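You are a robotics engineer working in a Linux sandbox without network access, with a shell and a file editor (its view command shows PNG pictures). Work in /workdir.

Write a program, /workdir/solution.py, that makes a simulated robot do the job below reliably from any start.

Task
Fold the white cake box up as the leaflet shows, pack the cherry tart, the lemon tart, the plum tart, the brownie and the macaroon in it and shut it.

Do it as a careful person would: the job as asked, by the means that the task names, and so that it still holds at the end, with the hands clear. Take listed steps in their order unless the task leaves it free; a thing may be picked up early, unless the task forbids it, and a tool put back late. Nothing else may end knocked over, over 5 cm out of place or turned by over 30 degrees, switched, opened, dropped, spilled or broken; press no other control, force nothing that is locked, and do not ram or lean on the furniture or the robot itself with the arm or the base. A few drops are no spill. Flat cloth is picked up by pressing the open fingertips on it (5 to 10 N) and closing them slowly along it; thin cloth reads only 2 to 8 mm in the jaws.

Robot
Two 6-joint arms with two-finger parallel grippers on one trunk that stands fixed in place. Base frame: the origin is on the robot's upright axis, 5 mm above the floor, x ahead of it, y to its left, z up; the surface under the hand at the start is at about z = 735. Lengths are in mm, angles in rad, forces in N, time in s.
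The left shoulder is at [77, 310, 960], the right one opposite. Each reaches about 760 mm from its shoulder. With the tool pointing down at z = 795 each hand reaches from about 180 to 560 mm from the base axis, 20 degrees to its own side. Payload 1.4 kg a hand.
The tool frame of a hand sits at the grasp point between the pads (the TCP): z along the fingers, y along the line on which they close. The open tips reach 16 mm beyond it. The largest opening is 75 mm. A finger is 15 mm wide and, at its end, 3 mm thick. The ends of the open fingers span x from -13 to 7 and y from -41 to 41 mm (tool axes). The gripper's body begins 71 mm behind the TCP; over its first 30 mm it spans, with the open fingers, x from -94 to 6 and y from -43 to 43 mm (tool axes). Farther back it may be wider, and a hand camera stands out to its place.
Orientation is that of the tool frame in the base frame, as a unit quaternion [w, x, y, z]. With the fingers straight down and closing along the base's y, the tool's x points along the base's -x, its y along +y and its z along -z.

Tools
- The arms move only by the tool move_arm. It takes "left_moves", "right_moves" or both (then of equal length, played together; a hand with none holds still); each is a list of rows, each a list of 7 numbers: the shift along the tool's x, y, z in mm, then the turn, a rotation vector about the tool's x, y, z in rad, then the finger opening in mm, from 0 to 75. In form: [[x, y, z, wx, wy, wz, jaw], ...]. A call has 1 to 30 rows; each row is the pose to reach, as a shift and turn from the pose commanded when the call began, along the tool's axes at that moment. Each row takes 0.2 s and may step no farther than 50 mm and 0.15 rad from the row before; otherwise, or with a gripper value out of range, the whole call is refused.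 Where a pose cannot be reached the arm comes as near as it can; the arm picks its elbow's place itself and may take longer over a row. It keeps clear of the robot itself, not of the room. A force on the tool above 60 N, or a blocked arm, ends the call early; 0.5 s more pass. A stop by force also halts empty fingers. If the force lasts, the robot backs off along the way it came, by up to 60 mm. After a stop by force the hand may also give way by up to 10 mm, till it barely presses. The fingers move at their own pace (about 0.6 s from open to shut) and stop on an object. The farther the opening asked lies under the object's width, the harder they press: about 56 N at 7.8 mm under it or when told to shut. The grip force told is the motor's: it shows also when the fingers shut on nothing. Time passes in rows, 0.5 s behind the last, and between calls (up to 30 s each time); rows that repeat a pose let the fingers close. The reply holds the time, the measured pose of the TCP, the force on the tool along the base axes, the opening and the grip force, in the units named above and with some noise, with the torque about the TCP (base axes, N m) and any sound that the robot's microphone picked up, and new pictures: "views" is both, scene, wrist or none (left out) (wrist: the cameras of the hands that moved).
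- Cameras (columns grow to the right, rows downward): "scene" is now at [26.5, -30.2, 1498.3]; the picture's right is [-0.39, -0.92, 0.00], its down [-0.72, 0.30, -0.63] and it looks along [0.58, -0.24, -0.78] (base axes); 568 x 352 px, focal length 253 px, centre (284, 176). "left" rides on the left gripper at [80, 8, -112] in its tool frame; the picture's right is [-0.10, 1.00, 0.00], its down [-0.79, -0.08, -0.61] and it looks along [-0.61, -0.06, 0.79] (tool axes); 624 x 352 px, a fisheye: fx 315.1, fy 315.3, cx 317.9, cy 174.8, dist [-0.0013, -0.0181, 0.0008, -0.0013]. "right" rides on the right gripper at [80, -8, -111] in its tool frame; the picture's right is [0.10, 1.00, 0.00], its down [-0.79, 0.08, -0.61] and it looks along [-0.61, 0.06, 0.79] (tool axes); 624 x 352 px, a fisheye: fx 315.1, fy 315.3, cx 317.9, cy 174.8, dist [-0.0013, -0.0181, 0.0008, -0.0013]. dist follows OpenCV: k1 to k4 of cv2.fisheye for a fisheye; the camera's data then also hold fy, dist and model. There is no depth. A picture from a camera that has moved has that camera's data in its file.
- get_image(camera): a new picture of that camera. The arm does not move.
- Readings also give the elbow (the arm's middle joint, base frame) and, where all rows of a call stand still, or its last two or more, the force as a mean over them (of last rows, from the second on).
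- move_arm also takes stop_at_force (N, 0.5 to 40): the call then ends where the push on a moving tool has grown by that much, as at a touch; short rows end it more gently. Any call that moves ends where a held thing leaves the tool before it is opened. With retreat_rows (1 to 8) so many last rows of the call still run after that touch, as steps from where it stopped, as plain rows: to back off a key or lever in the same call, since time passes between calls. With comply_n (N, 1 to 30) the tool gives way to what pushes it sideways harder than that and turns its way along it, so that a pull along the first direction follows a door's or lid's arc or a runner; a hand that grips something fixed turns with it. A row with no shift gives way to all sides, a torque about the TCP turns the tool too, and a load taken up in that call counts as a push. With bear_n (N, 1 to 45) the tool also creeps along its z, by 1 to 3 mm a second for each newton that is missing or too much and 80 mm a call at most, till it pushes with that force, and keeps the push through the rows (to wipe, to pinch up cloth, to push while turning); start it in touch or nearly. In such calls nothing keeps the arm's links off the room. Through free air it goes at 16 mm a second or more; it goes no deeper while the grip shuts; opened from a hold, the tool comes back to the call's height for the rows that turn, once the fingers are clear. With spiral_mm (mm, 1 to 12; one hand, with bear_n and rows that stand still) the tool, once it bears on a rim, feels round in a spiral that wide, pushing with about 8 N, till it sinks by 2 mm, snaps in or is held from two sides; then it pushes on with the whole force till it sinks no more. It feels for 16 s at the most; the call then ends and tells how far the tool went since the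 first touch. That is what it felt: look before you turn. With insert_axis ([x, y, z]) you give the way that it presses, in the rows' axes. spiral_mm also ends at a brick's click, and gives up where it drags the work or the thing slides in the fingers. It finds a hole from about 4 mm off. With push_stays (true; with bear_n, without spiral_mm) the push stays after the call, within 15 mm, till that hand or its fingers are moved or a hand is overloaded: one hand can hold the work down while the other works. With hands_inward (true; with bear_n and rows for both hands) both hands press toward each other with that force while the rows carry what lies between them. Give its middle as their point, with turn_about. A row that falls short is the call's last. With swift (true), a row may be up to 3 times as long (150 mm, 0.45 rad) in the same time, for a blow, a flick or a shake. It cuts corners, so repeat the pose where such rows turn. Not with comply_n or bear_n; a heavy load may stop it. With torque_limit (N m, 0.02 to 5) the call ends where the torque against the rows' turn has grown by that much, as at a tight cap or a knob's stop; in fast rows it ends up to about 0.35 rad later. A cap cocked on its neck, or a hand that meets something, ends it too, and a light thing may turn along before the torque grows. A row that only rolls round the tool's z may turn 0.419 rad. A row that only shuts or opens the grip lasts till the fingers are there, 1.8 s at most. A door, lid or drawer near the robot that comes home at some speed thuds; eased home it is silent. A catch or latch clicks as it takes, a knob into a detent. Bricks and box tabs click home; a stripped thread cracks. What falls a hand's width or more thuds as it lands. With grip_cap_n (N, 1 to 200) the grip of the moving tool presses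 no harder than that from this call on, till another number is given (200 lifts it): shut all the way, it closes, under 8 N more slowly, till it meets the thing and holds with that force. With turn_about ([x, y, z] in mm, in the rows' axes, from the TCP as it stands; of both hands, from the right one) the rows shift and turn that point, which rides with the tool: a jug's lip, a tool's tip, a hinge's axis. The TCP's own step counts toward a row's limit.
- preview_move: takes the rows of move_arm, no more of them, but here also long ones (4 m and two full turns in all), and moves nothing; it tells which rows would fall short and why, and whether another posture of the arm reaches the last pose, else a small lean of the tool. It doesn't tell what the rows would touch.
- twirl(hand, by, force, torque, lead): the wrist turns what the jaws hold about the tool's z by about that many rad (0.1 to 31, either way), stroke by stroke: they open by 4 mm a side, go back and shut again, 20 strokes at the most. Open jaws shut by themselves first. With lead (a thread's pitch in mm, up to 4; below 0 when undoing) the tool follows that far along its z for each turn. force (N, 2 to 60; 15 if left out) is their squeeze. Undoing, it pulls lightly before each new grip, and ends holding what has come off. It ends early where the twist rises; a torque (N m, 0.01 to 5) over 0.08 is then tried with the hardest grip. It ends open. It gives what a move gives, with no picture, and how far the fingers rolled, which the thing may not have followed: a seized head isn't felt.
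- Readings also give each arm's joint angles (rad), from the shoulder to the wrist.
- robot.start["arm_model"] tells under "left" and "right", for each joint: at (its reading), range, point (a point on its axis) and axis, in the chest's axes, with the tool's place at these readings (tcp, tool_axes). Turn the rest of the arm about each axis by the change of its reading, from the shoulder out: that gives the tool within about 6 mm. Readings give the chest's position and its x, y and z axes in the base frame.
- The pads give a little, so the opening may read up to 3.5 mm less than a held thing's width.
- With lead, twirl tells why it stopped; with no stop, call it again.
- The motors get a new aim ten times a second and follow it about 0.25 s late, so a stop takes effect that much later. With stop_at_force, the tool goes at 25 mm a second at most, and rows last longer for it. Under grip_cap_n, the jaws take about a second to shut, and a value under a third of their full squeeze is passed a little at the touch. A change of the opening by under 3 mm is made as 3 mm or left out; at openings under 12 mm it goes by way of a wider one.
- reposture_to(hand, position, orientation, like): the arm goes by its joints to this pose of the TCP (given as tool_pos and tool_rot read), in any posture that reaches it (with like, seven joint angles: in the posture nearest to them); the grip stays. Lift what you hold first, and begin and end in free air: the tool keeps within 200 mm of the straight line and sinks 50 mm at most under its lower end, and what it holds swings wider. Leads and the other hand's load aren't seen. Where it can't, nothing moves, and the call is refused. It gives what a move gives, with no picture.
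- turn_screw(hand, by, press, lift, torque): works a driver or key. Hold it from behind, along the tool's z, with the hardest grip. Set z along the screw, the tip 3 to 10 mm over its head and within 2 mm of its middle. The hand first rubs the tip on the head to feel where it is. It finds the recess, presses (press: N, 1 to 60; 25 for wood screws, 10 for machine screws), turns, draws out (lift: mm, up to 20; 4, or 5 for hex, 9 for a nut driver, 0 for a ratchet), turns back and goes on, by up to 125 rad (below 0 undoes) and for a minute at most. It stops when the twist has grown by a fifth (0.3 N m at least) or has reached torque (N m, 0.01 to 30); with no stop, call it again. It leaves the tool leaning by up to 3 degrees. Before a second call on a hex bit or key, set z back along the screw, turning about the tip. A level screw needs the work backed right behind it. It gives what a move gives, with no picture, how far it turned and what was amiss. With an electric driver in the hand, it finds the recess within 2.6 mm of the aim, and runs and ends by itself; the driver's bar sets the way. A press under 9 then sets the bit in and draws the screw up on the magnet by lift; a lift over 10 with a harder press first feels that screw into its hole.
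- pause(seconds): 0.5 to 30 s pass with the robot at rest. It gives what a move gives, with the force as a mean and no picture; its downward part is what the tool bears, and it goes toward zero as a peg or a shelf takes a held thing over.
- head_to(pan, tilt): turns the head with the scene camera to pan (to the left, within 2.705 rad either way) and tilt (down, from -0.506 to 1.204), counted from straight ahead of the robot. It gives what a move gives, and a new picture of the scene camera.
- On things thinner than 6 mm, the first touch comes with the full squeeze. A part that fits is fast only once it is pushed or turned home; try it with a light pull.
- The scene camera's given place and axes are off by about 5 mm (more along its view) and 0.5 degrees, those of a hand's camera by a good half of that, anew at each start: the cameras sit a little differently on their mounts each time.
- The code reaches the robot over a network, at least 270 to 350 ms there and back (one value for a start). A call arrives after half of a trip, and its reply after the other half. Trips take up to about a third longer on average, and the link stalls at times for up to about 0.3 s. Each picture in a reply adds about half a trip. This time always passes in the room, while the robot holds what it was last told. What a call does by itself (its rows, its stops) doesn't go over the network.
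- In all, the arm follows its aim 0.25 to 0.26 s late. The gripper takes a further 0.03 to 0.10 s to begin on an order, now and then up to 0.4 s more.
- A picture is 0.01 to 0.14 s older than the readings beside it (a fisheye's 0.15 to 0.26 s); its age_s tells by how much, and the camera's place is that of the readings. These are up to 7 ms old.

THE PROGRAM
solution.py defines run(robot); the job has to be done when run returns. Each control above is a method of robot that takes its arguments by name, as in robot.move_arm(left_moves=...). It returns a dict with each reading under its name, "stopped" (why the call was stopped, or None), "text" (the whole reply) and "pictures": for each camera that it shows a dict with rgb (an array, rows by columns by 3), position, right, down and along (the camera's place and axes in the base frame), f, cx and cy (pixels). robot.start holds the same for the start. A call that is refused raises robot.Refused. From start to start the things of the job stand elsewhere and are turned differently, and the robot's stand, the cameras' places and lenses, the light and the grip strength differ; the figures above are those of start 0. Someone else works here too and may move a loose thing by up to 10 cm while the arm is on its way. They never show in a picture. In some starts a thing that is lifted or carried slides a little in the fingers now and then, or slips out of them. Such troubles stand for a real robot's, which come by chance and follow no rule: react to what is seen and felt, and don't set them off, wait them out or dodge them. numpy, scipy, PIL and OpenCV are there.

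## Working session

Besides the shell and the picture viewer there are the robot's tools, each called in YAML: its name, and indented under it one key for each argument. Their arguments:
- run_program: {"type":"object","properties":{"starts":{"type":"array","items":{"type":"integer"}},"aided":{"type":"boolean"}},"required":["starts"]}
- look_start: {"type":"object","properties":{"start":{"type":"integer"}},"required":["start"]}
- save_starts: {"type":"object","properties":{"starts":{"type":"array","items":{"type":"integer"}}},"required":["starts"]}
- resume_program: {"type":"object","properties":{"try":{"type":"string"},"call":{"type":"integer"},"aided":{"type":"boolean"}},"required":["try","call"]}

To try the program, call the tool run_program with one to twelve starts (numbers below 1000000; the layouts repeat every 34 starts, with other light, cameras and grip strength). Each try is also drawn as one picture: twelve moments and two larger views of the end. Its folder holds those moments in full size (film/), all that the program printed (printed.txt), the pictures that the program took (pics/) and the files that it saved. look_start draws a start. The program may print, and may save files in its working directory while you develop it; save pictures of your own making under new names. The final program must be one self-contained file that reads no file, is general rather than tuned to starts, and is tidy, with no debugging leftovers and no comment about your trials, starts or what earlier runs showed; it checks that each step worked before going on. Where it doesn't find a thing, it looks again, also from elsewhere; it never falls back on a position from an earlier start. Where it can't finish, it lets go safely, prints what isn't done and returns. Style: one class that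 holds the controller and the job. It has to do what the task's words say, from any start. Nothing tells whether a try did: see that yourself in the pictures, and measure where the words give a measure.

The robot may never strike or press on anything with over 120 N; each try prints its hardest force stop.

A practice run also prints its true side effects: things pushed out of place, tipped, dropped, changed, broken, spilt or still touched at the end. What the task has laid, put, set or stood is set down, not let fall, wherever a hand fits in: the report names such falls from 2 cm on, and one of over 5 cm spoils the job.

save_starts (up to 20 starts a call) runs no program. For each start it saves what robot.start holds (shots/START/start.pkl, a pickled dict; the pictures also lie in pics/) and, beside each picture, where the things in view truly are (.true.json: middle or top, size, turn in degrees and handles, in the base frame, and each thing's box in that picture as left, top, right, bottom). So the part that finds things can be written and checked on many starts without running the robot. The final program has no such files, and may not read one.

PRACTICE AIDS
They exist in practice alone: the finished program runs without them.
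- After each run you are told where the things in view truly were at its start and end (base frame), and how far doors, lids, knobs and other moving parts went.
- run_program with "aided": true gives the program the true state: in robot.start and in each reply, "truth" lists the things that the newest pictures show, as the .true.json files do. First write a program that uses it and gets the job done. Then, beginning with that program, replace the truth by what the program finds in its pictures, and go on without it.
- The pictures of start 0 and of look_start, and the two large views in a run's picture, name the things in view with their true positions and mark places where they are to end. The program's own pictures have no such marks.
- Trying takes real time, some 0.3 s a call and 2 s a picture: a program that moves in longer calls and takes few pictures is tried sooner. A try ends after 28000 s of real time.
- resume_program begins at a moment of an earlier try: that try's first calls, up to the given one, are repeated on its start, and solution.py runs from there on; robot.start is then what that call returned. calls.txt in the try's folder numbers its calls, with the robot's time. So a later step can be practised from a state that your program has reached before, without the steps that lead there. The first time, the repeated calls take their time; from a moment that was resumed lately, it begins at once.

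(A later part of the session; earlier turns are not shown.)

resume_program:
  try: "052_start20"
  call: 10
  aided: true

```text
start 20: the program ran to its end; ended at 44 s after 5 calls; force stops 0; side effects: cake box is still touched; picture: runs/053_start20/film.png
truly, at the start (base frame, mm): white cake box middle [417.0, -49.0, 747.0], turned -174.0 degrees; cherry tart middle [408.0, 350.0, 768.0], turned 107.0 degrees; white cake box inside top [418.0, -50.0, 749.0], turned -174.0 degrees; lemon tart middle [430.0, 273.0, 768.0], turned 144.0 degrees; plum tart middle [453.0, 196.0, 768.0], turned -179.0 degrees; brownie middle [346.0, 294.0, 770.0], turned 115.0 degrees; macaroon middle [372.0, 208.0, 770.0], turned 107.0 degrees; white cake box right front ear middle [290.0, 47.0, 747.0], turned to 0.0 degrees (shut 90.0, open 0.0); white cake box right side middle [301.0, -61.0, 747.0], turned to 0.0 degrees (shut 90.0, open 0.0); white cake box front wall middle [406.0, 58.0, 747.0], turned to -0.0 degrees (shut 90.0, open 0.0); white cake box wall top middle [404.0, 82.0, 747.0], turned to -0.0 degrees (shut 90.0, open 0.0); white cake box right back ear middle [312.0, -167.0, 747.0], turned to 0.0 degrees (shut 90.0, open 0.0); cooling board middle [395.0, 262.0, 752.0], turned -163.0 degrees; white cake box inner wall middle [401.0, 105.0, 747.0], turned to 0.0 degrees (shut 90.0, open 0.0); white cake box back wall middle [429.0, -155.0, 747.0], turned to -0.0 degrees (shut 90.0, open 0.0); white cake box left front ear middle [522.0, 72.0, 747.0], turned to 0.0 degrees (shut 90.0, open 0.0)
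truly, at the end (base frame, mm): white cake box middle [419.0, -49.0, 747.0], turned -174.0 degrees; cherry tart middle [408.0, 350.0, 768.0], turned 107.0 degrees; white cake box inside top [420.0, -51.0, 749.0], turned -174.0 degrees; lemon tart middle [430.0, 273.0, 768.0], turned 144.0 degrees; plum tart middle [453.0, 196.0, 768.0], turned -179.0 degrees; brownie middle [346.0, 294.0, 770.0], turned 115.0 degrees; macaroon middle [372.0, 208.0, 770.0], turned 107.0 degrees; white cake box left side middle [536.0, -37.0, 747.0], turned to 0.0 degrees (shut 90.0, open 0.0); white cake box left back ear middle [547.0, -143.0, 747.0], turned to 0.0 degrees (shut 90.0, open 0.0); white cake box left front ear middle [525.0, 71.0, 747.0], turned to 0.0 degrees (shut 90.0, open 0.0); white cake box back wall middle [430.0, -156.0, 747.0], turned to 0.0 degrees (shut 90.0, open 0.0); white cake box front wall middle [409.0, 58.0, 747.0], turned to 0.0 degrees (shut 90.0, open 0.0); white cake box wall top middle [406.0, 81.0, 747.0], turned to 0.0 degrees (shut 90.0, open 0.0); white cake box inner wall middle [404.0, 105.0, 747.0], turned to -0.0 degrees (shut 90.0, open 0.0); white cake box left lid wing middle [548.0, -249.0, 747.0], turned to 0.0 degrees (shut 90.0, open 0.0); white cake box right side middle [303.0, -61.0, 747.0], turned to 0.0 degrees (shut 90.0, open 0.0)
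truly, parts that move: white cake box right front ear turns from 90 (shut) to 0 (open) degrees: 0 at the start, 0 to 0 on the way, 0 at the end; white cake box right side turns from 90 (shut) to 0 (open) degrees: 0 at the start, 0 to 0 on the way, 0 at the end; white cake box front wall turns from 90 (shut) to 0 (open) degrees: -0 at the start, -0 to -0 on the way, 0 at the end; white cake box wall top turns from 90 (shut) to 0 (open) degrees: -0 at the start, -0 to -0 on the way, 0 at the end; white cake box right back ear turns from 90 (shut) to 0 (open) degrees: 0 at the start, 0 to 0 on the way, 0 at the end; white cake box inner wall turns from 90 (shut) to 0 (open) degrees: 0 at the start, 0 to 0 on the way, -0 at the end; white cake box back wall turns from 90 (shut) to 0 (open) degrees: -0 at the start, -0 to -0 on the way, 0 at the end; white cake box left front ear turns from 90 (shut) to 0 (open) degrees: 0 at the start, 0 to 0 on the way, 0 at the end
```

```bash
cd /workdir; cat runs/053_start20/notes.txt; rm -f /tmp/*.png; python3 - <<'E'
import sys; sys.path.insert(0,'/workdir/dev')
from logs import *
L=load('053_start20'); ims=[r['pictures']['right']['rgb'][90:250,170:470] for k,r,e in L[1:5] if r.get('pictures')]
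sheet(ims,2,k=2)
E
```

```text
 11 now w 74.2 g 0.0 [-1.5, 1.4, 25.0] 0.0 [418.0, -49.0, 747.0]
 12 shut w 64.0 g 8.9 [-1.9, -1.0, 25.0] 0.0 [419.0, -49.0, 747.0]
 13 tilt 2 68 7 w 63.4 g 11.9 [3.6, 1.2, 24.6] 7.0 [419.0, -49.0, 747.0]
 14 tilt 6 67 14 w 60.4 g 0.1 [3.9, 1.1, 24.6] 0.0 [419.0, -49.0, 747.0]
 15 tilt 11 67 22 w 56.8 g 0.0 [3.3, 1.8, 23.7] 0.0 [419.0, -49.0, 747.0]
 15 END t 44 cpu 0
```

View /tmp/a.png

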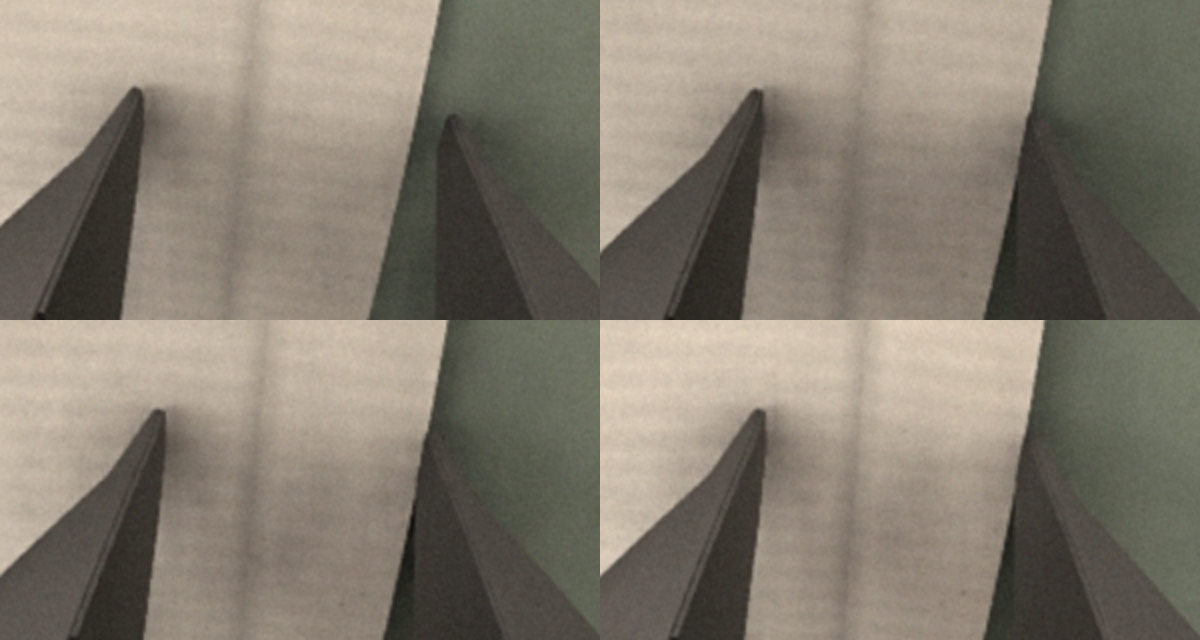

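```bash
cd /workdir; cat > dev/exp1.py <<'E'
def exp(s):
    h='right'; name='sideL'
    at=partial(s.astride,s.crease(name),Stance(h,1,0,-12),27)
    s.move(right=[at(0,75,press=8),at(0,75,3),at(0,75,20)],speed=90,hold=1)
    for flip,pitch,grip,press in ((1,-12,7,24),(1,-12,13,24),(1,-12,22,24),(1,0,7,24),(1,0,13,24),(1,0,22,24),(1,12,7,24),(1,12,13,24),(1,12,22,24),(1,-5,13,24),(1,5,13,24)):
        at=partial(s.astride,s.crease(name),Stance(h,flip,0,pitch),27); tilt=-3
        if s.ease(h,at(0,75,20))<-50: s.say('skip',pitch); continue
        s.see(s.move(right=[at(0,75,40)],speed=90,hold=2,views='wrist',grip=200)); at=partial(s.astride,s.crease(name),Stance(h,flip,0,pitch),27)
        s.move(right=[at(tilt,75,5),at(tilt,75,-1)._replace(speed=30),at(tilt,75,press=press)],speed=100,hold=1)
        tilt=s.balance(h,at,tilt); out=[f"rest {s.truth['sideL']['now']}"]
        def rep(r): out.append(f"{s.truth['sideL']['now']:.1f} w{r['right_gripper_width']:.1f} g{r['right_grasp_force']:.0f}")
        rep(s.move(right=[at(tilt,68,press=press)._replace(jaw=56.)]*4+[at(4,67,press=press)._replace(jaw=56.)],speed=45,grip=grip,views='wrist'))
        for i in range(2): rep(s.move(right=[s.goal[h]],views='wrist'))
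        s.say(flip,pitch,grip,press,f'{tilt:.1f}',' | '.join(out))
        s.move(right=[at(0,75,press=press),at(0,75,press=8),at(0,75,3),at(0,75,20)],speed=90,hold=1)
E
dev/mk.sh dev/exp1.py runs/052_start20 10
```

```text
(no output)
```

resume_program:
  try: "052_start20"
  call: 10
  aided: true

```text
start 20: the program ran to its end; ended at 133 s after 55 calls; force stops 0; side effects: none; picture: runs/054_start20/film.png
truly, at the start (base frame, mm): white cake box middle [417.0, -49.0, 747.0], turned -174.0 degrees; cherry tart middle [408.0, 350.0, 768.0], turned 107.0 degrees; white cake box inside top [418.0, -50.0, 749.0], turned -174.0 degrees; lemon tart middle [430.0, 273.0, 768.0], turned 144.0 degrees; plum tart middle [453.0, 196.0, 768.0], turned -179.0 degrees; brownie middle [346.0, 294.0, 770.0], turned 115.0 degrees; macaroon middle [372.0, 208.0, 770.0], turned 107.0 degrees; white cake box right front ear middle [290.0, 47.0, 747.0], turned to 0.0 degrees (shut 90.0, open 0.0); white cake box right side middle [301.0, -61.0, 747.0], turned to 0.0 degrees (shut 90.0, open 0.0); white cake box front wall middle [406.0, 58.0, 747.0], turned to -0.0 degrees (shut 90.0, open 0.0); white cake box wall top middle [404.0, 82.0, 747.0], turned to -0.0 degrees (shut 90.0, open 0.0); white cake box right back ear middle [312.0, -167.0, 747.0], turned to 0.0 degrees (shut 90.0, open 0.0); cooling board middle [395.0, 262.0, 752.0], turned -163.0 degrees; white cake box inner wall middle [401.0, 105.0, 747.0], turned to 0.0 degrees (shut 90.0, open 0.0); white cake box back wall middle [429.0, -155.0, 747.0], turned to -0.0 degrees (shut 90.0, open 0.0); white cake box left front ear middle [522.0, 72.0, 747.0], turned to 0.0 degrees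 (shut 90.0, open 0.0)
truly, at the end (base frame, mm): white cake box middle [425.0, -50.0, 747.0], turned -175.0 degrees; cherry tart middle [408.0, 350.0, 768.0], turned 107.0 degrees; white cake box inside top [426.0, -51.0, 749.0], turned -175.0 degrees; lemon tart middle [430.0, 273.0, 768.0], turned 144.0 degrees; plum tart middle [453.0, 196.0, 768.0], turned -179.0 degrees; brownie middle [346.0, 294.0, 770.0], turned 115.0 degrees; macaroon middle [372.0, 208.0, 770.0], turned 107.0 degrees; white cake box left side middle [542.0, -39.0, 747.0], turned to 0.3 degrees (shut 90.0, open 0.0); white cake box left back ear middle [551.0, -145.0, 747.0], turned to 0.1 degrees (shut 90.0, open 0.0); white cake box left front ear middle [532.0, 69.0, 747.0], turned to 0.1 degrees (shut 90.0, open 0.0); white cake box front wall middle [416.0, 57.0, 747.0], turned to 0.0 degrees (shut 90.0, open 0.0); white cake box back wall middle [435.0, -157.0, 747.0], turned to 0.0 degrees (shut 90.0, open 0.0); white cake box wall top middle [413.0, 81.0, 747.0], turned to -0.0 degrees (shut 90.0, open 0.0); white cake box inner wall middle [411.0, 104.0, 747.0], turned to -0.0 degrees (shut 90.0, open 0.0); box leaflet middle [739.0, 24.0, 878.0], turned -73.0 degrees; white cake box left lid wing middle [552.0, -251.0, 747.0], turned to 0.0 degrees (shut 90.0, open 0.0)
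truly, parts that move: white cake box right front ear turns from 90 (shut) to 0 (open) degrees: 0 at the start, 0 to 0 on the way, 0 at the end; white cake box right side turns from 90 (shut) to 0 (open) degrees: 0 at the start, 0 to 0 on the way, 0 at the end; white cake box front wall turns from 90 (shut) to 0 (open) degrees: -0 at the start, -0 to -0 on the way, 0 at the end; white cake box wall top turns from 90 (shut) to 0 (open) degrees: -0 at the start, -0 to -0 on the way, -0 at the end; white cake box right back ear turns from 90 (shut) to 0 (open) degrees: 0 at the start, 0 to 0 on the way, 0 at the end; white cake box inner wall turns from 90 (shut) to 0 (open) degrees: 0 at the start, 0 to 0 on the way, -0 at the end; white cake box back wall turns from 90 (shut) to 0 (open) degrees: -0 at the start, -0 to -0 on the way, 0 at the end; white cake box left front ear turns from 90 (shut) to 0 (open) degrees: 0 at the start, 0 to 0.1 on the way, 0.1 at the end
```

```bash
cd /workdir; grep -v ' see ' runs/054_start20/notes.txt
```

```text
 16 1 -12 7 24 -3.0 rest 0.0 | 0.5 w59.1 g0 | 0.5 w56.1 g0 | 0.5 w56.1 g0
 22 1 -12 13 24 -3.0 rest 0.5 | 11.0 w64.4 g11 | 10.3 w64.4 g11 | 10.5 w64.4 g11
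 28 1 -12 22 24 -3.0 rest 0.0 | 11.2 w58.7 g13 | 10.8 w58.4 g10 | 10.8 w58.4 g11
 35 1 0 7 24 -2.2 rest 0.0 | 0.5 w56.1 g0 | 0.5 w56.4 g0 | 0.5 w56.4 g0
 44 1 0 13 24 -2.0 rest 0.5 | 10.2 w69.3 g12 | 9.8 w69.3 g12 | 9.9 w69.3 g12
 54 1 0 22 24 -2.2 rest 0.0 | 9.8 w67.7 g18 | 9.5 w67.7 g18 | 9.4 w67.7 g21
 55 skip 12
 55 skip 12
 55 skip 12
 63 1 -5 13 24 -2.8 rest 0.0 | 0.3 w57.1 g0 | 0.3 w57.1 g0 | 0.3 w57.1 g0
 65 EXC Trouble('the right arm cannot reach a pose') ['move:376', 'aims:364']
 65 END t 132 cpu 2
```

```bash
cd /workdir; cat > /tmp/t2.py <<'E'
import sys; sys.path.insert(0,'/workdir/dev')
from logs import *
import solution
np.set_printoptions(precision=2)
out=[]
for run in runs('0[2-5]*'):
    if run.startswith('050'): continue
    try: L=load(run)
    except Exception as e: continue
    E=[(k,r,e) for k,r,e in [x if len(x)==3 else (*x,None) for x in L] if isinstance(e,dict) and 'pre' in e]
    for (k,r,e),(_,_,e2) in zip(E,E[1:]):
        if r.get('stopped'): print(run,e['n'],r['stopped'][:90]); continue
        for h in('left','right'):
            if h+'_joint angles' in r:
                d=e2['pre']['aim'][h]-np.delete(r[h+'_joint angles'],2); out.append((abs(d).max(),run,e['n'],h,d,r[h+'_ft_force']))
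out.sort(key=lambda t:-t[0]); seen=set()
for o in out[:150]:
    if (o[1],o[3]) not in seen: seen.add((o[1],o[3])); print(*o[1:])
E
python3 /tmp/t2.py
```

```text
027_start5 109 stopped in row 7 (right hand): the held thing left the tool; the commanded pose is now the
052_start13 10 stopped in row 30 (right hand): the arm was blocked (hand on something outside); the comma
052_start17 14 stopped in row 30 (right hand): the arm was blocked (hand on something outside); the comma
052_start21 35 stopped in row 27 (right hand): the force on the tool passed its limit at 60 N (the readin
051_start14 12 right [-0.    0.08  0.02 -0.48  0.01 -0.05] [2.6, 1.7, 26.5]
051_start5 11 right [ 0.01  0.1   0.02 -0.46  0.04  0.07] [-2.1, -2.4, 28.8]
037_start5 126 right [ 0.01  0.11  0.04 -0.4  -0.02  0.06] [2.0, -1.4, 26.4]
030_start5 29 right [ 0.01  0.11  0.02 -0.4   0.05  0.07] [1.0, 0.0, 27.9]
051_start12 11 right [-0.01  0.12  0.04 -0.4   0.14 -0.05] [-2.7, 0.2, 28.0]
052_start21 10 right [-0.    0.13  0.04 -0.4   0.16 -0.07] [-1.6, 0.3, 30.3]
029_start5 18 right [-0.01  0.13  0.1   0.4   0.1  -0.07] [3.0, 2.8, 19.7]
038_start5 127 right [ 0.01  0.12  0.06 -0.38 -0.13  0.06] [2.4, -1.1, 30.3]
024_start5 20 right [ 0.01  0.11  0.03 -0.37  0.05  0.07] [-4.5, -2.3, 28.4]
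052_start20 27 right [-0.    0.14  0.11  0.37  0.12 -0.08] [5.7, 3.3, 21.9]
052_start17 12 right [ 0.    0.12  0.11  0.36  0.06 -0.07] [6.8, 2.7, 20.4]
052_start13 8 right [-0.    0.11  0.1   0.33  0.04 -0.05] [4.2, 1.2, 20.5]
031_start5 53 right [-0.01  0.13  0.05 -0.14  0.29 -0.06] [-3.9, 0.2, 29.9]
032_start5 62 right [-0.01  0.14  0.05 -0.13  0.29 -0.07] [-1.0, 2.0, 28.7]
051_start15 41 right [ 0.01  0.1   0.06  0.1  -0.28  0.07] [1.4, -1.4, 23.4]
051_start12 34 left [-0.    0.16  0.09  0.1   0.27 -0.07] [-0.7, -0.8, 26.0]
032_start5 85 left [ 0.    0.13  0.08  0.26  0.17 -0.07] [1.7, -0.6, 20.3]
051_start15 52 left [-0.    0.16  0.09  0.16  0.26 -0.07] [-0.8, 0.6, 24.9]
033_start5 85 left [-0.    0.13  0.08  0.26  0.16 -0.08] [-0.3, 0.6, 21.3]
045_start5 202 right [ 0.02  0.09  0.04  0.02  0.24 -0.06] [0.4, -4.9, 20.7]
046_start5 206 right [ 0.02  0.09  0.04  0.03  0.24 -0.06] [0.5, -3.4, 19.6]
047_start5 207 right [ 0.02  0.09  0.04  0.03  0.24 -0.06] [-0.9, -4.3, 20.0]
```

```bash
cd /workdir; python3 - <<'E'
p='dev/p1_arm.py'; s=open(p).read()
s=s.replace('''    def sprung(self, hand, q, push):
        """The command under which the soft joints rest at q and exert the push."""
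        return q + push @ self.forward(hand, q)[1] / STIFFNESS if push.any() else q
''','''    def give(self, hand, q, push):
        """How far the soft joints give under a push."""
        return push @ self.forward(hand, q)[1] / STIFFNESS if push.any() else np.zeros(6)

    def sprung(self, hand, q, push):
        """The command under which the joints rest at q and exert the push, or as much of it as they may."""
        give = self.give(hand, q, push)
        return q + give * MOST_GIVE / max(MOST_GIVE, *np.abs(give))
''')
s=s.replace('''        return min(1.5 * (to_stretch - 2), 300 * (np.minimum(both - SPAN[0], SPAN[1] - both) - [.03, .03, .03, .03, .08, .03]).min())
''','''        to_stops = np.minimum(both - SPAN[0], SPAN[1] - both) - [.03, .03, .03, .03, .08, .03]
        return min(1.5 * (to_stretch - 2), 300 * to_stops.min(), 23 + 130 * (MOST_GIVE - np.abs(self.give(hand, q, way.push)).max()))
''')
open(p,'w').write(s)
p='dev/p0_head.py'; s=open(p).read()
s=s.replace("JOINT_LAG = np.array","MOST_GIVE = .35\nJOINT_LAG = np.array")
open(p,'w').write(s)
p='dev/p4_fold.py'; s=open(p).read()
s=s.replace("if angle > TILT + 42 and start >= FLAT:","if angle > STEEP:")
old=s[s.index("        through = last_angle > TILT + 42"):s.index("        return last_angle - path[0][2]")]
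new='''        through, flat = last_angle > STEEP, path[0][2] < FLAT
        for step, jaw, angle in [(tilt, *path[0][1:])] * 4 + path[1:]:
            pinch = jaw - (9 + flat * step / 4) * (angle < last_angle - 5 or not through)
            ways.append(at(step, jaw, press=PRESS)._replace(jaw=float(np.clip(pinch, last_jaw * through, 75))))
        self.move(**{hand: ways}, speed=45, hold=8 if through else 1, grip=19 if flat else 13)
'''
s=s.replace(old,new); open(p,'w').write(s)
p='dev/p0_head.py'; s=open(p).read()
s=s.replace('''# FLEX, and counts as flat below FLAT (degrees).
PRESS, TILT, SET, FLEX, FLAT = 24., 32., .62, 14., 8.''','''# FLEX. A flap counts as flat below FLAT, and its edge slides on a finger beyond STEEP (degrees).
PRESS, TILT, SET, FLEX, FLAT, STEEP = 24., 32., .62, 14., 8., 86.''')
open(p,'w').write(s)
E
dev/mk.sh; python3 - <<'E'
import json,numpy as np
from solution import *
for L,name in((41,'side'),(32.5,'wing'),(46,'top')):
    print(name,[(a,round(CakeBoxPacker.stroke(L,min(36,68-L*np.cos(np.radians(a))),a,163)[8][2])) for a in (0,15,20,25,30,35,40,45)])
for n in range(34):
    T={t['name']:t for c in('scene','left','right') for t in json.load(open(f'shots/{n}/pics/000_{c}.true.json'))['things']}
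    d=[round(np.hypot(T[k]['centre'][0]-60,T[k]['centre'][1]-300)) if k in T else 0 for k in('cherry tart','lemon tart','plum tart','brownie','macaroon')]
    if max(d)>560 or min(d)<270: print(n,d,T['cooling board']['centre'] if 'cooling board' in T else '')
E
```

```text
side [(0, 58), (15, 72), (20, 80), (25, 88), (30, 100), (35, 120), (40, 120), (45, 120)]
wing [(0, 75), (15, 91), (20, 101), (25, 120), (30, 120), (35, 120), (40, 120), (45, 120)]
top [(0, 52), (15, 65), (20, 72), (25, 80), (30, 88), (35, 100), (40, 120), (45, 120)]
0 [710, 720, 738, 639, 658] 
7 [683, 691, 710, 612, 629] 
9 [579, 501, 423, 533, 444] 
13 [266, 271, 298, 340, 355] [363.0, 249.0, 751.0]
22 [376, 298, 224, 368, 290] [369.0, 337.0, 744.0]
24 [293, 268, 264, 351, 338] [361.0, 257.0, 756.0]
26 [443, 517, 593, 453, 541] 
28 [254, 331, 409, 277, 368] [379.0, 241.0, 754.0]
29 [512, 536, 571, 593, 623] 
31 [277, 280, 305, 201, 223] [304.0, 316.0, 737.0]
33 [698, 630, 565, 632, 552] 
```

```bash
cd /workdir; rm -f /tmp/*.png; python3 - <<'E'
import sys; sys.path.insert(0,'/workdir/dev')
from logs import *
import solution
ims=[];lab=[]
for run in ('050_start34','050_start36','050_start41','050_start44'):
    for k,r,e in load(run)[1:]:
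        if 'left' in r.get('pictures',{}): ims.append(r['pictures']['left']['rgb']); lab.append(f"{run[9:]} {e['n']}")
sheet(ims,3,k=.7,labels=lab)
E
```

```text
(no output)
```

View /tmp/a.png

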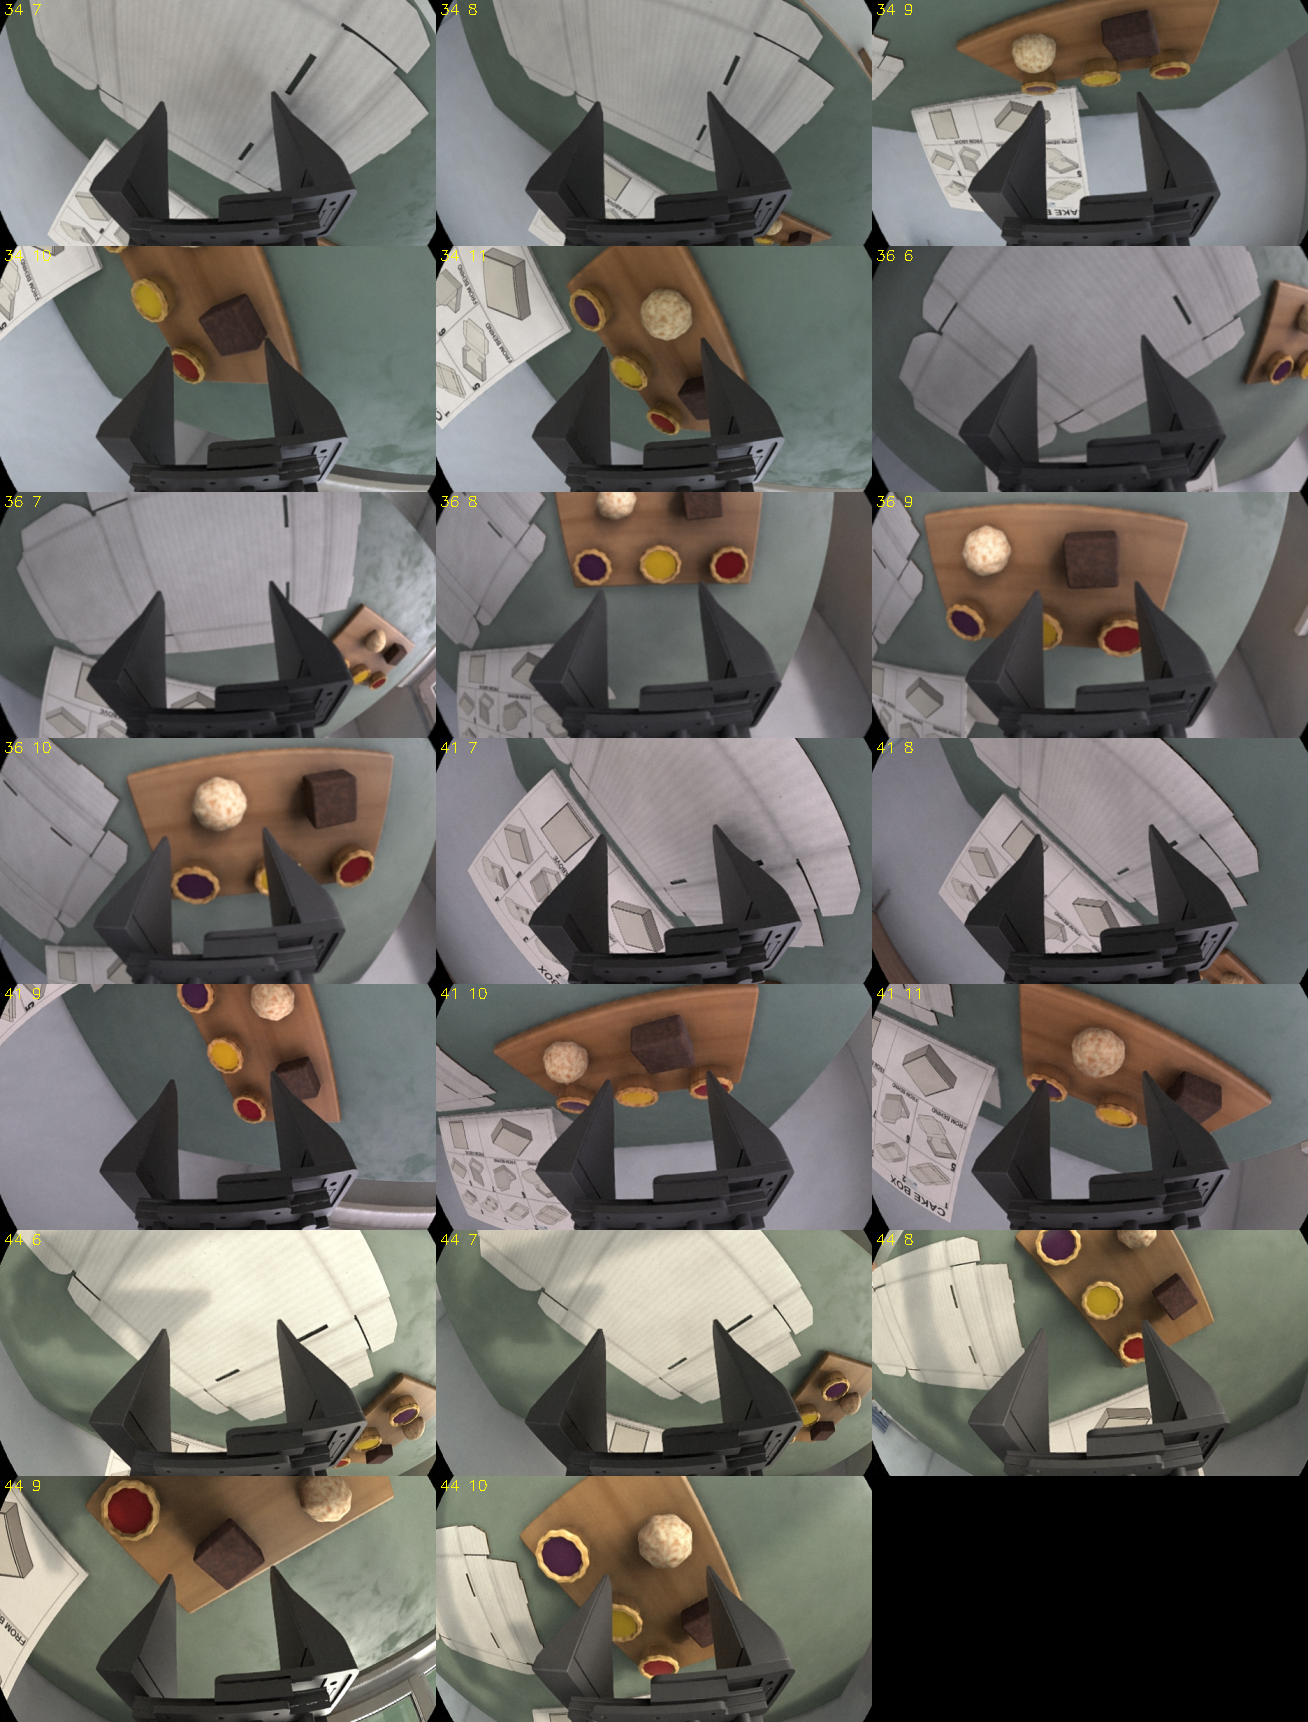

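```bash
cd /workdir; python3 - <<'E'
p='dev/p0_head.py'; s=open(p).read()
s=s.replace("14., 8., 86.","14., 8., 96."); open(p,'w').write(s)
p='dev/p4_fold.py'; s=open(p).read()
s=s.replace('''        through, flat = last_angle > STEEP, path[0][2] < FLAT
''','''        reached = last_angle - path[0][2] + self.angle(name)
        through, flat = reached > target - 3, self.angle(name) < FLAT
''').replace("return last_angle - path[0][2] + self.angle(name), at","return reached, at")
open(p,'w').write(s)
E
dev/mk.sh; rm -f /tmp/*.png; cat > dev/pd.py <<'E'
"""pastry data: (label, camera, picture, truth, Dev state)"""
import sys; sys.path.insert(0,'/workdir/dev')
from ov import *
import json,os
KINDS=('cherry tart','lemon tart','plum tart','brownie','macaroon')
def shots():
    for n in sorted(map(int,os.listdir('/workdir/shots'))):
        rb=R(); rb.start=pickle.load(open(f'/workdir/shots/{n}/start.pkl','rb'))
        T={t['name']:t for c in('scene','left','right') for t in json.load(open(f'/workdir/shots/{n}/pics/000_{c}.true.json'))['things']}
        s=S.Dev(rb); b=T['white cake box']; s.x[:3]=np.array(b['centre'])-[0,0,1.5]; s.x[5]=np.radians(b['yaw'])
        yield n,s,rb.start['pictures'],T
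if __name__=='__main__':
    ims=[];lab=[]; odd=set()
    for n,s,P,T in shots():
        for k in KINDS+('cooling board',):
            if k in T: odd.add((k,tuple(T[k]['size']),T[k]['tilt']))
        c=np.array(T['cooling board']['centre']); g=np.stack(np.meshgrid(np.arange(-90,90,1.5),np.arange(-135,135,1.5),indexing='ij'),-1)@S.about(S.UP,T['cooling board']['yaw'])[:2,:2].T+c[:2]
        v=s.views({'scene':P['scene']})[0]; ims.append(s.from_above(v,g,c[2]+26)[0]); lab.append(n)
    sheet(ims,7,labels=lab); print(sorted(odd))
E
python3 dev/pd.py
```

```text
Traceback (most recent call last):
  File "/workdir/dev/pd.py", line 17, in <module>
    c=np.array(T['cooling board']['centre']); g=np.stack(np.meshgrid(np.arange(-90,90,1.5),np.arange(-135,135,1.5),indexing='ij'),-1)@S.about(S.UP,T['cooling board']['yaw'])[:2,:2].T+c[:2]
               ~^^^^^^^^^^^^^^^^^
KeyError: 'cooling board'
```

View /tmp/a.png

```text
The path /tmp/a.png does not exist. Please provide a valid path.
```

```bash
cd /workdir; python3 - <<'E'
p='dev/pd.py'; s=open(p).read()
s=s.replace("        c=np.array(T['cooling board']","        if 'cooling board' not in T: continue\n        c=np.array(T['cooling board']")
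open(p,'w').write(s)
E
python3 dev/pd.py
```

```text
[('brownie', (40.0, 40.0, 24.0), 0), ('cherry tart', (46.0, 46.0, 22.0), 0), ('cooling board', (150.0, 240.0, 12.0), 0), ('lemon tart', (46.0, 46.0, 22.0), 0), ('macaroon', (42.0, 42.0, 25.0), 0), ('plum tart', (46.0, 46.0, 22.0), 0)]
```

View /tmp/a.png

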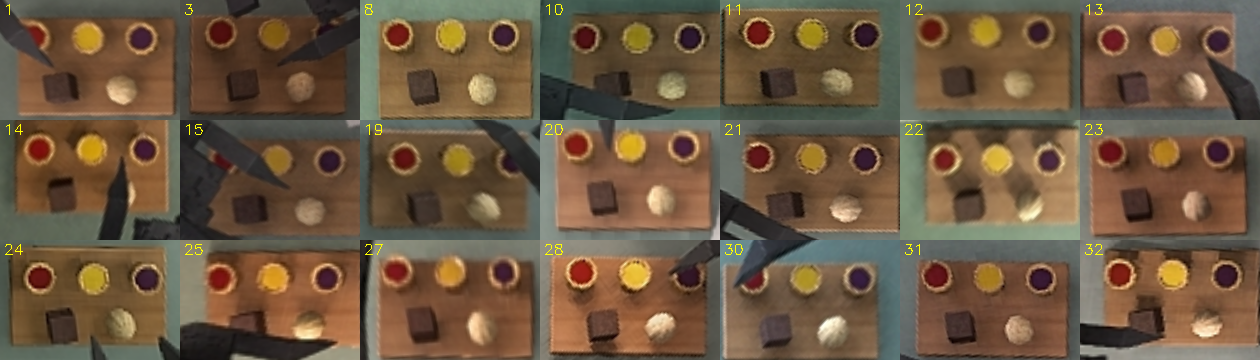

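```bash
cd /workdir; python3 - <<'E'
p='dev/p0_head.py'; s=open(p).read()
s=s.replace('''# The right arm at zero angles''','''
def turned_body(*rings, sides=16):
    """Points round a body, from its rings (radius, height)."""
    return np.array([[*polar(radius, (k + .5) * 360 / sides), z] for radius, z in rings for k in range(sides)])


# For each pastry its width, its body and the part of it that shows its own colour.
Pastry = namedtuple('Pastry', 'width body face')
TART = Pastry(46, turned_body((19, 0), (23, 20)), turned_body((17.5, 20)))
PASTRIES = {'cherry tart': TART, 'lemon tart': TART, 'plum tart': TART,
            'brownie': Pastry(40, *[turned_body((28, 0), (28, 24), sides=4)] * 2),
            'macaroon': Pastry(42, *[turned_body((20, 0), (21, 6), (18, 16), (10, 23), (1, 25))] * 2)}
BOARD = 12.

# Colours against the white card's, as logarithms of red to green, green to blue and brightness: means and spreads.
COLOURS = {'cherry tart': ((1.3, -.1, -1.2), (.4, .2, .5)),
           'lemon tart': ((.2, 1.3, -.5), (.1, .3, .5)),
           'plum tart': ((.5, -.5, -1.2), (.2, .2, .5)),
           'brownie': ((.25, .08, -1.1), (.1, .08, .4)),
           'macaroon': ((.14, .24, 0), (.06, .08, .4)),
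           'crust': ((.3, .7, -.3), (.1, .15, .4)),
           'board': ((.4, .42, -.6), (.1, .12, .4)),
           'table': ((-.25, .1, -.6), (.15, .1, .5)),
           'grey': ((0, 0, -.5), (.05, .05, .7))}

# The right arm at zero angles''',1)
open(p,'w').write(s)
p='dev/p1_arm.py'; s=open(p).read()
s=s.replace("        self.clicks = 0\n","        self.clicks = 0\n        self.white, self.pastries = {}, {}\n"); open(p,'w').write(s)
E
cat > dev/p6_pack.py <<'E'

    # ------------------------------------------------------------------ finding the pastries

    def learn_white(self, view):
        """Notes the colour in which a camera shows the empty floor of the box."""
        floor = apply(self.box(), self.skin['floor'])[None, :, :2]
        rgb, shown = self.from_above(view, floor, self.x[2] + CARD)
        if shown.mean() > .3:
            self.white.setdefault(view[0], np.median(rgb[shown], 0))

    def likeness(self, view, kind):
        """For each pixel how much it looks like a pastry, from -1 to 1; 0 where the robot hides it."""
        name, picture, _, mask = view
        red, green, blue = np.log((cv2.GaussianBlur(picture['rgb'].astype(np.float32), (0, 0), .6) + 8) / (self.white[name] + 8)).T
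        colour = np.array([red - green, green - blue, (red + green + blue) / 3], np.float32).T
        odds = {each: (1 + (((colour - mean) / spread) ** 2).sum(2) / 12) ** -7.5 / np.prod(spread)
                for each, (mean, spread) in COLOURS.items()}
        likeness = (2 * odds[kind] / (sum(odds.values()) + .02) - 1) * (1 - mask)
        return np.pad(likeness[1:-1, 1:-1], 1).astype(np.float32)

    def spot(self, view, kind, places):
        """How well a pastry shows at the best of the places (x, y, z, yaw), and that place made exact."""
        likeness, camera = self.likeness(view, kind), self.camera(*view[:2])

        def merits(spots, near):
            face = PASTRIES[kind].face @ about(UP, near[3]).T
            rim = face[ConvexHull(project(view[1], apply(inverse(camera), near[:3] + face)), qhull_options='QJ').vertices]
            rim, middle = finer([*rim, rim[0]], 24 // len(rim) or 1)[1:], (rim.max(0) + rim.min(0)) / 2
            pixels = [project(view[1], apply(inverse(camera), spots[:, None] + middle + scale * (rim - middle)))
                      for scale in (.35, .7, .88, .96, 1.04, 1.12, 1.3, 1.6)]
            return np.dot([1, 1, 1, 1, -1, -1, -1, -1], [sample(likeness, ring).mean(1) for ring in pixels]) / 8

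        middles = project(view[1], apply(inverse(camera), places[:, :3] + PASTRIES[kind].face.mean(0)))
        places = places[np.argsort(-sample(cv2.blur(likeness, (5, 5)), middles[None])[0])[:1500]]
        best = places[merits(places[:, :3], places.mean(0)).argmax()]
        axes = np.array([[1, 0, 0], [0, 1, 0], 3 * unit(best[:3] + 15 * UP - camera[:3, 3]) * (view[0] != 'scene')])
        level, shifts = best[2], np.array(list(product((0, -1, 1, -2, 2), repeat=3))) @ axes
        for size in (3, 1.5, 1.5, .7):
            spots, trials = best[:3] + size * shifts, []
            for turn in range(-4, 5) if kind == 'brownie' else [0]:
                near = best + [0, 0, 0, 3.5 * size * turn]
                merit = merits(spots, near) - ((spots[:, 2] - level) / 50) ** 2
                trials.append((merit.max(), np.r_[spots[merit.argmax()], near[3]]))
            merit, best = max(trials, key=lambda trial: trial[0])
        return merit, best
E
dev/mk.sh; cat > dev/pd2.py <<'E'
import sys; sys.path.insert(0,'/workdir/dev')
from pd import *
def data():
    f='/tmp/pdata.pkl'
    if os.path.exists(f): return pickle.load(open(f,'rb'))
    D=[]
    for run in runs('05[0-2]*'):
        L=load(run); T={}
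        for k,r,e in L:
            for t in r.get('truth',[]): T.setdefault(t['name'],t)
        white={}
        for k,r,e in L:
            if not e or not r.get('pictures') or e['n']>12: continue
            s,r,e=at(L,e['n']); s.white=white
            for v in s.views(r['pictures']):
                s.learn_white(v)
                if v[0] in white and (k=='head_to' or v[0]=='left' and 'calib' not in e['tag']) and all(k in T for k in KINDS):
                    st=s.state(); D.append((f"{run[9:]}{v[0][0]}{e['n']}",st,v,T,s.x[2]+1.5-T['white cake box']['centre'][2]))
    for n,s,P,T in shots():
        v=s.views({'scene':P['scene']})[0]; s.learn_white(v)
        if 'scene' in s.white and all(k in T for k in KINDS): D.append((f'S{n}',s.state(),v,T,0))
    pickle.dump(D,open(f,'wb')); return D
if __name__=='__main__':
    rb=R(); rb.start=pickle.load(open('/workdir/shots/0/start.pkl','rb')); s=S.Dev(rb); F={k:[] for k in S.COLOURS}
    for lab,st,v,T,dz in data():
        s.__dict__.update(st); out=[]; cam=S.inverse(s.camera(*v[:2]))
        t=np.log((cv2.GaussianBlur(v[1]['rgb'].astype(np.float32),(0,0),.6)+8)/(s.white[v[0]]+8)); ft=(t@np.array([[1,0,1/3],[-1,1,1/3],[0,-1,1/3]])).astype(np.float32)
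        def take(k,P):
            uv=S.project(v[1],S.apply(cam,P))[None]; ok=(S.sample(v[3],uv)[0]==0)&np.all((uv[0]>1)&(uv[0]<[566,350]),1); F[k].append(S.sample(ft,uv)[0][ok])
        for k in KINDS:
            c=np.array([*T[k]['centre'][:2],s.x[2]+12,0]); R_=400 if v[0]=='scene' else 100
            P=np.array([c+[a,b,0,0] for a in range(-R_,R_,6) for b in range(-R_,R_,6)]); P=P[(P[:,0]>220)&(P[:,1]<480)]
            m,p=s.spot(v,k,P); e=p-c; e[3]=(p[3]-T[k]['yaw']+45)%90-45
            out.append(f'{m:.2f} {e[0]:3.0f} {e[1]:3.0f} {e[2]:3.0f}'+(f' y{e[3]:3.0f}' if k=='brownie' else ''))
            if np.hypot(*e[:2])<30 and m>.3:
                f=S.PASTRIES[k].face@S.about(S.UP,p[3]).T; f=f[np.random.randint(len(f),size=(2,60))]; w=np.random.rand(60,1); f=f[0]*w+f[1]*(1-w); mid=(f.max(0)+f.min(0))/2
                take(k,p[:3]+mid+.75*(f-mid)); take('board',p[:3]+S.turned_body((36,0))[:0]) 
                if 'tart' in k and v[0]!='scene': take('crust',p[:3]+S.turned_body((20.5,21)))
                if k=='brownie': take('board',np.array(T['cooling board']['centre'])+e[:3]+[0,0,6]+np.c_[np.random.uniform(-1,1,(40,2))*[4,100],np.zeros(40)]@S.about(S.UP,T['cooling board']['yaw']).T) if 'cooling board' in T else 0
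        if len(sys.argv)<2 or min(float(o[:4]) for o in out)<float(sys.argv[1]): print(f'{lab:6s}',' |'.join(out))
    np.set_printoptions(precision=2)
    for k,f in F.items():
        if f: f=np.vstack(f); lo,m,hi=np.percentile(f,[7,50,93],axis=0); print(k,m,(hi-lo)/3,len(f))
E
time python3 dev/pd2.py
```

```text
Traceback (most recent call last):
  File "/workdir/dev/pd2.py", line 37, in <module>
    take(k,p[:3]+mid+.75*(f-mid)); take('board',p[:3]+S.turned_body((36,0))[:0])
                                   ~~~~^^^^^^^^^^^^^^^^^^^^^^^^^^^^^^^^^^^^^^^^^
  File "/workdir/dev/pd2.py", line 29, in take
    uv=S.project(v[1],S.apply(cam,P))[None]; ok=(S.sample(v[3],uv)[0]==0)&np.all((uv[0]>1)&(uv[0]<[566,350]),1); F[k].append(S.sample(ft,uv)[0][ok])
                                                 ~~~~~~~~^^^^^^^^^
  File "/workdir/solution.py", line 98, in sample
    return cv2.remap(image, pixels[..., 0], pixels[..., 1], cv2.INTER_LINEAR, borderMode=cv2.BORDER_REPLICATE)
           ~~~~~~~~~^^^^^^^^^^^^^^^^^^^^^^^^^^^^^^^^^^^^^^^^^^^^^^^^^^^^^^^^^^^^^^^^^^^^^^^^^^^^^^^^^^^^^^^^^^
cv2.error: OpenCV(4.12.0) /io/opencv/modules/imgproc/src/imgwarp.cpp:1703: error: (-215:Assertion failed) !_map1.empty() in function 'remap'


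real	0m13.660s
user	0m12.071s
sys	0m1.025s
```

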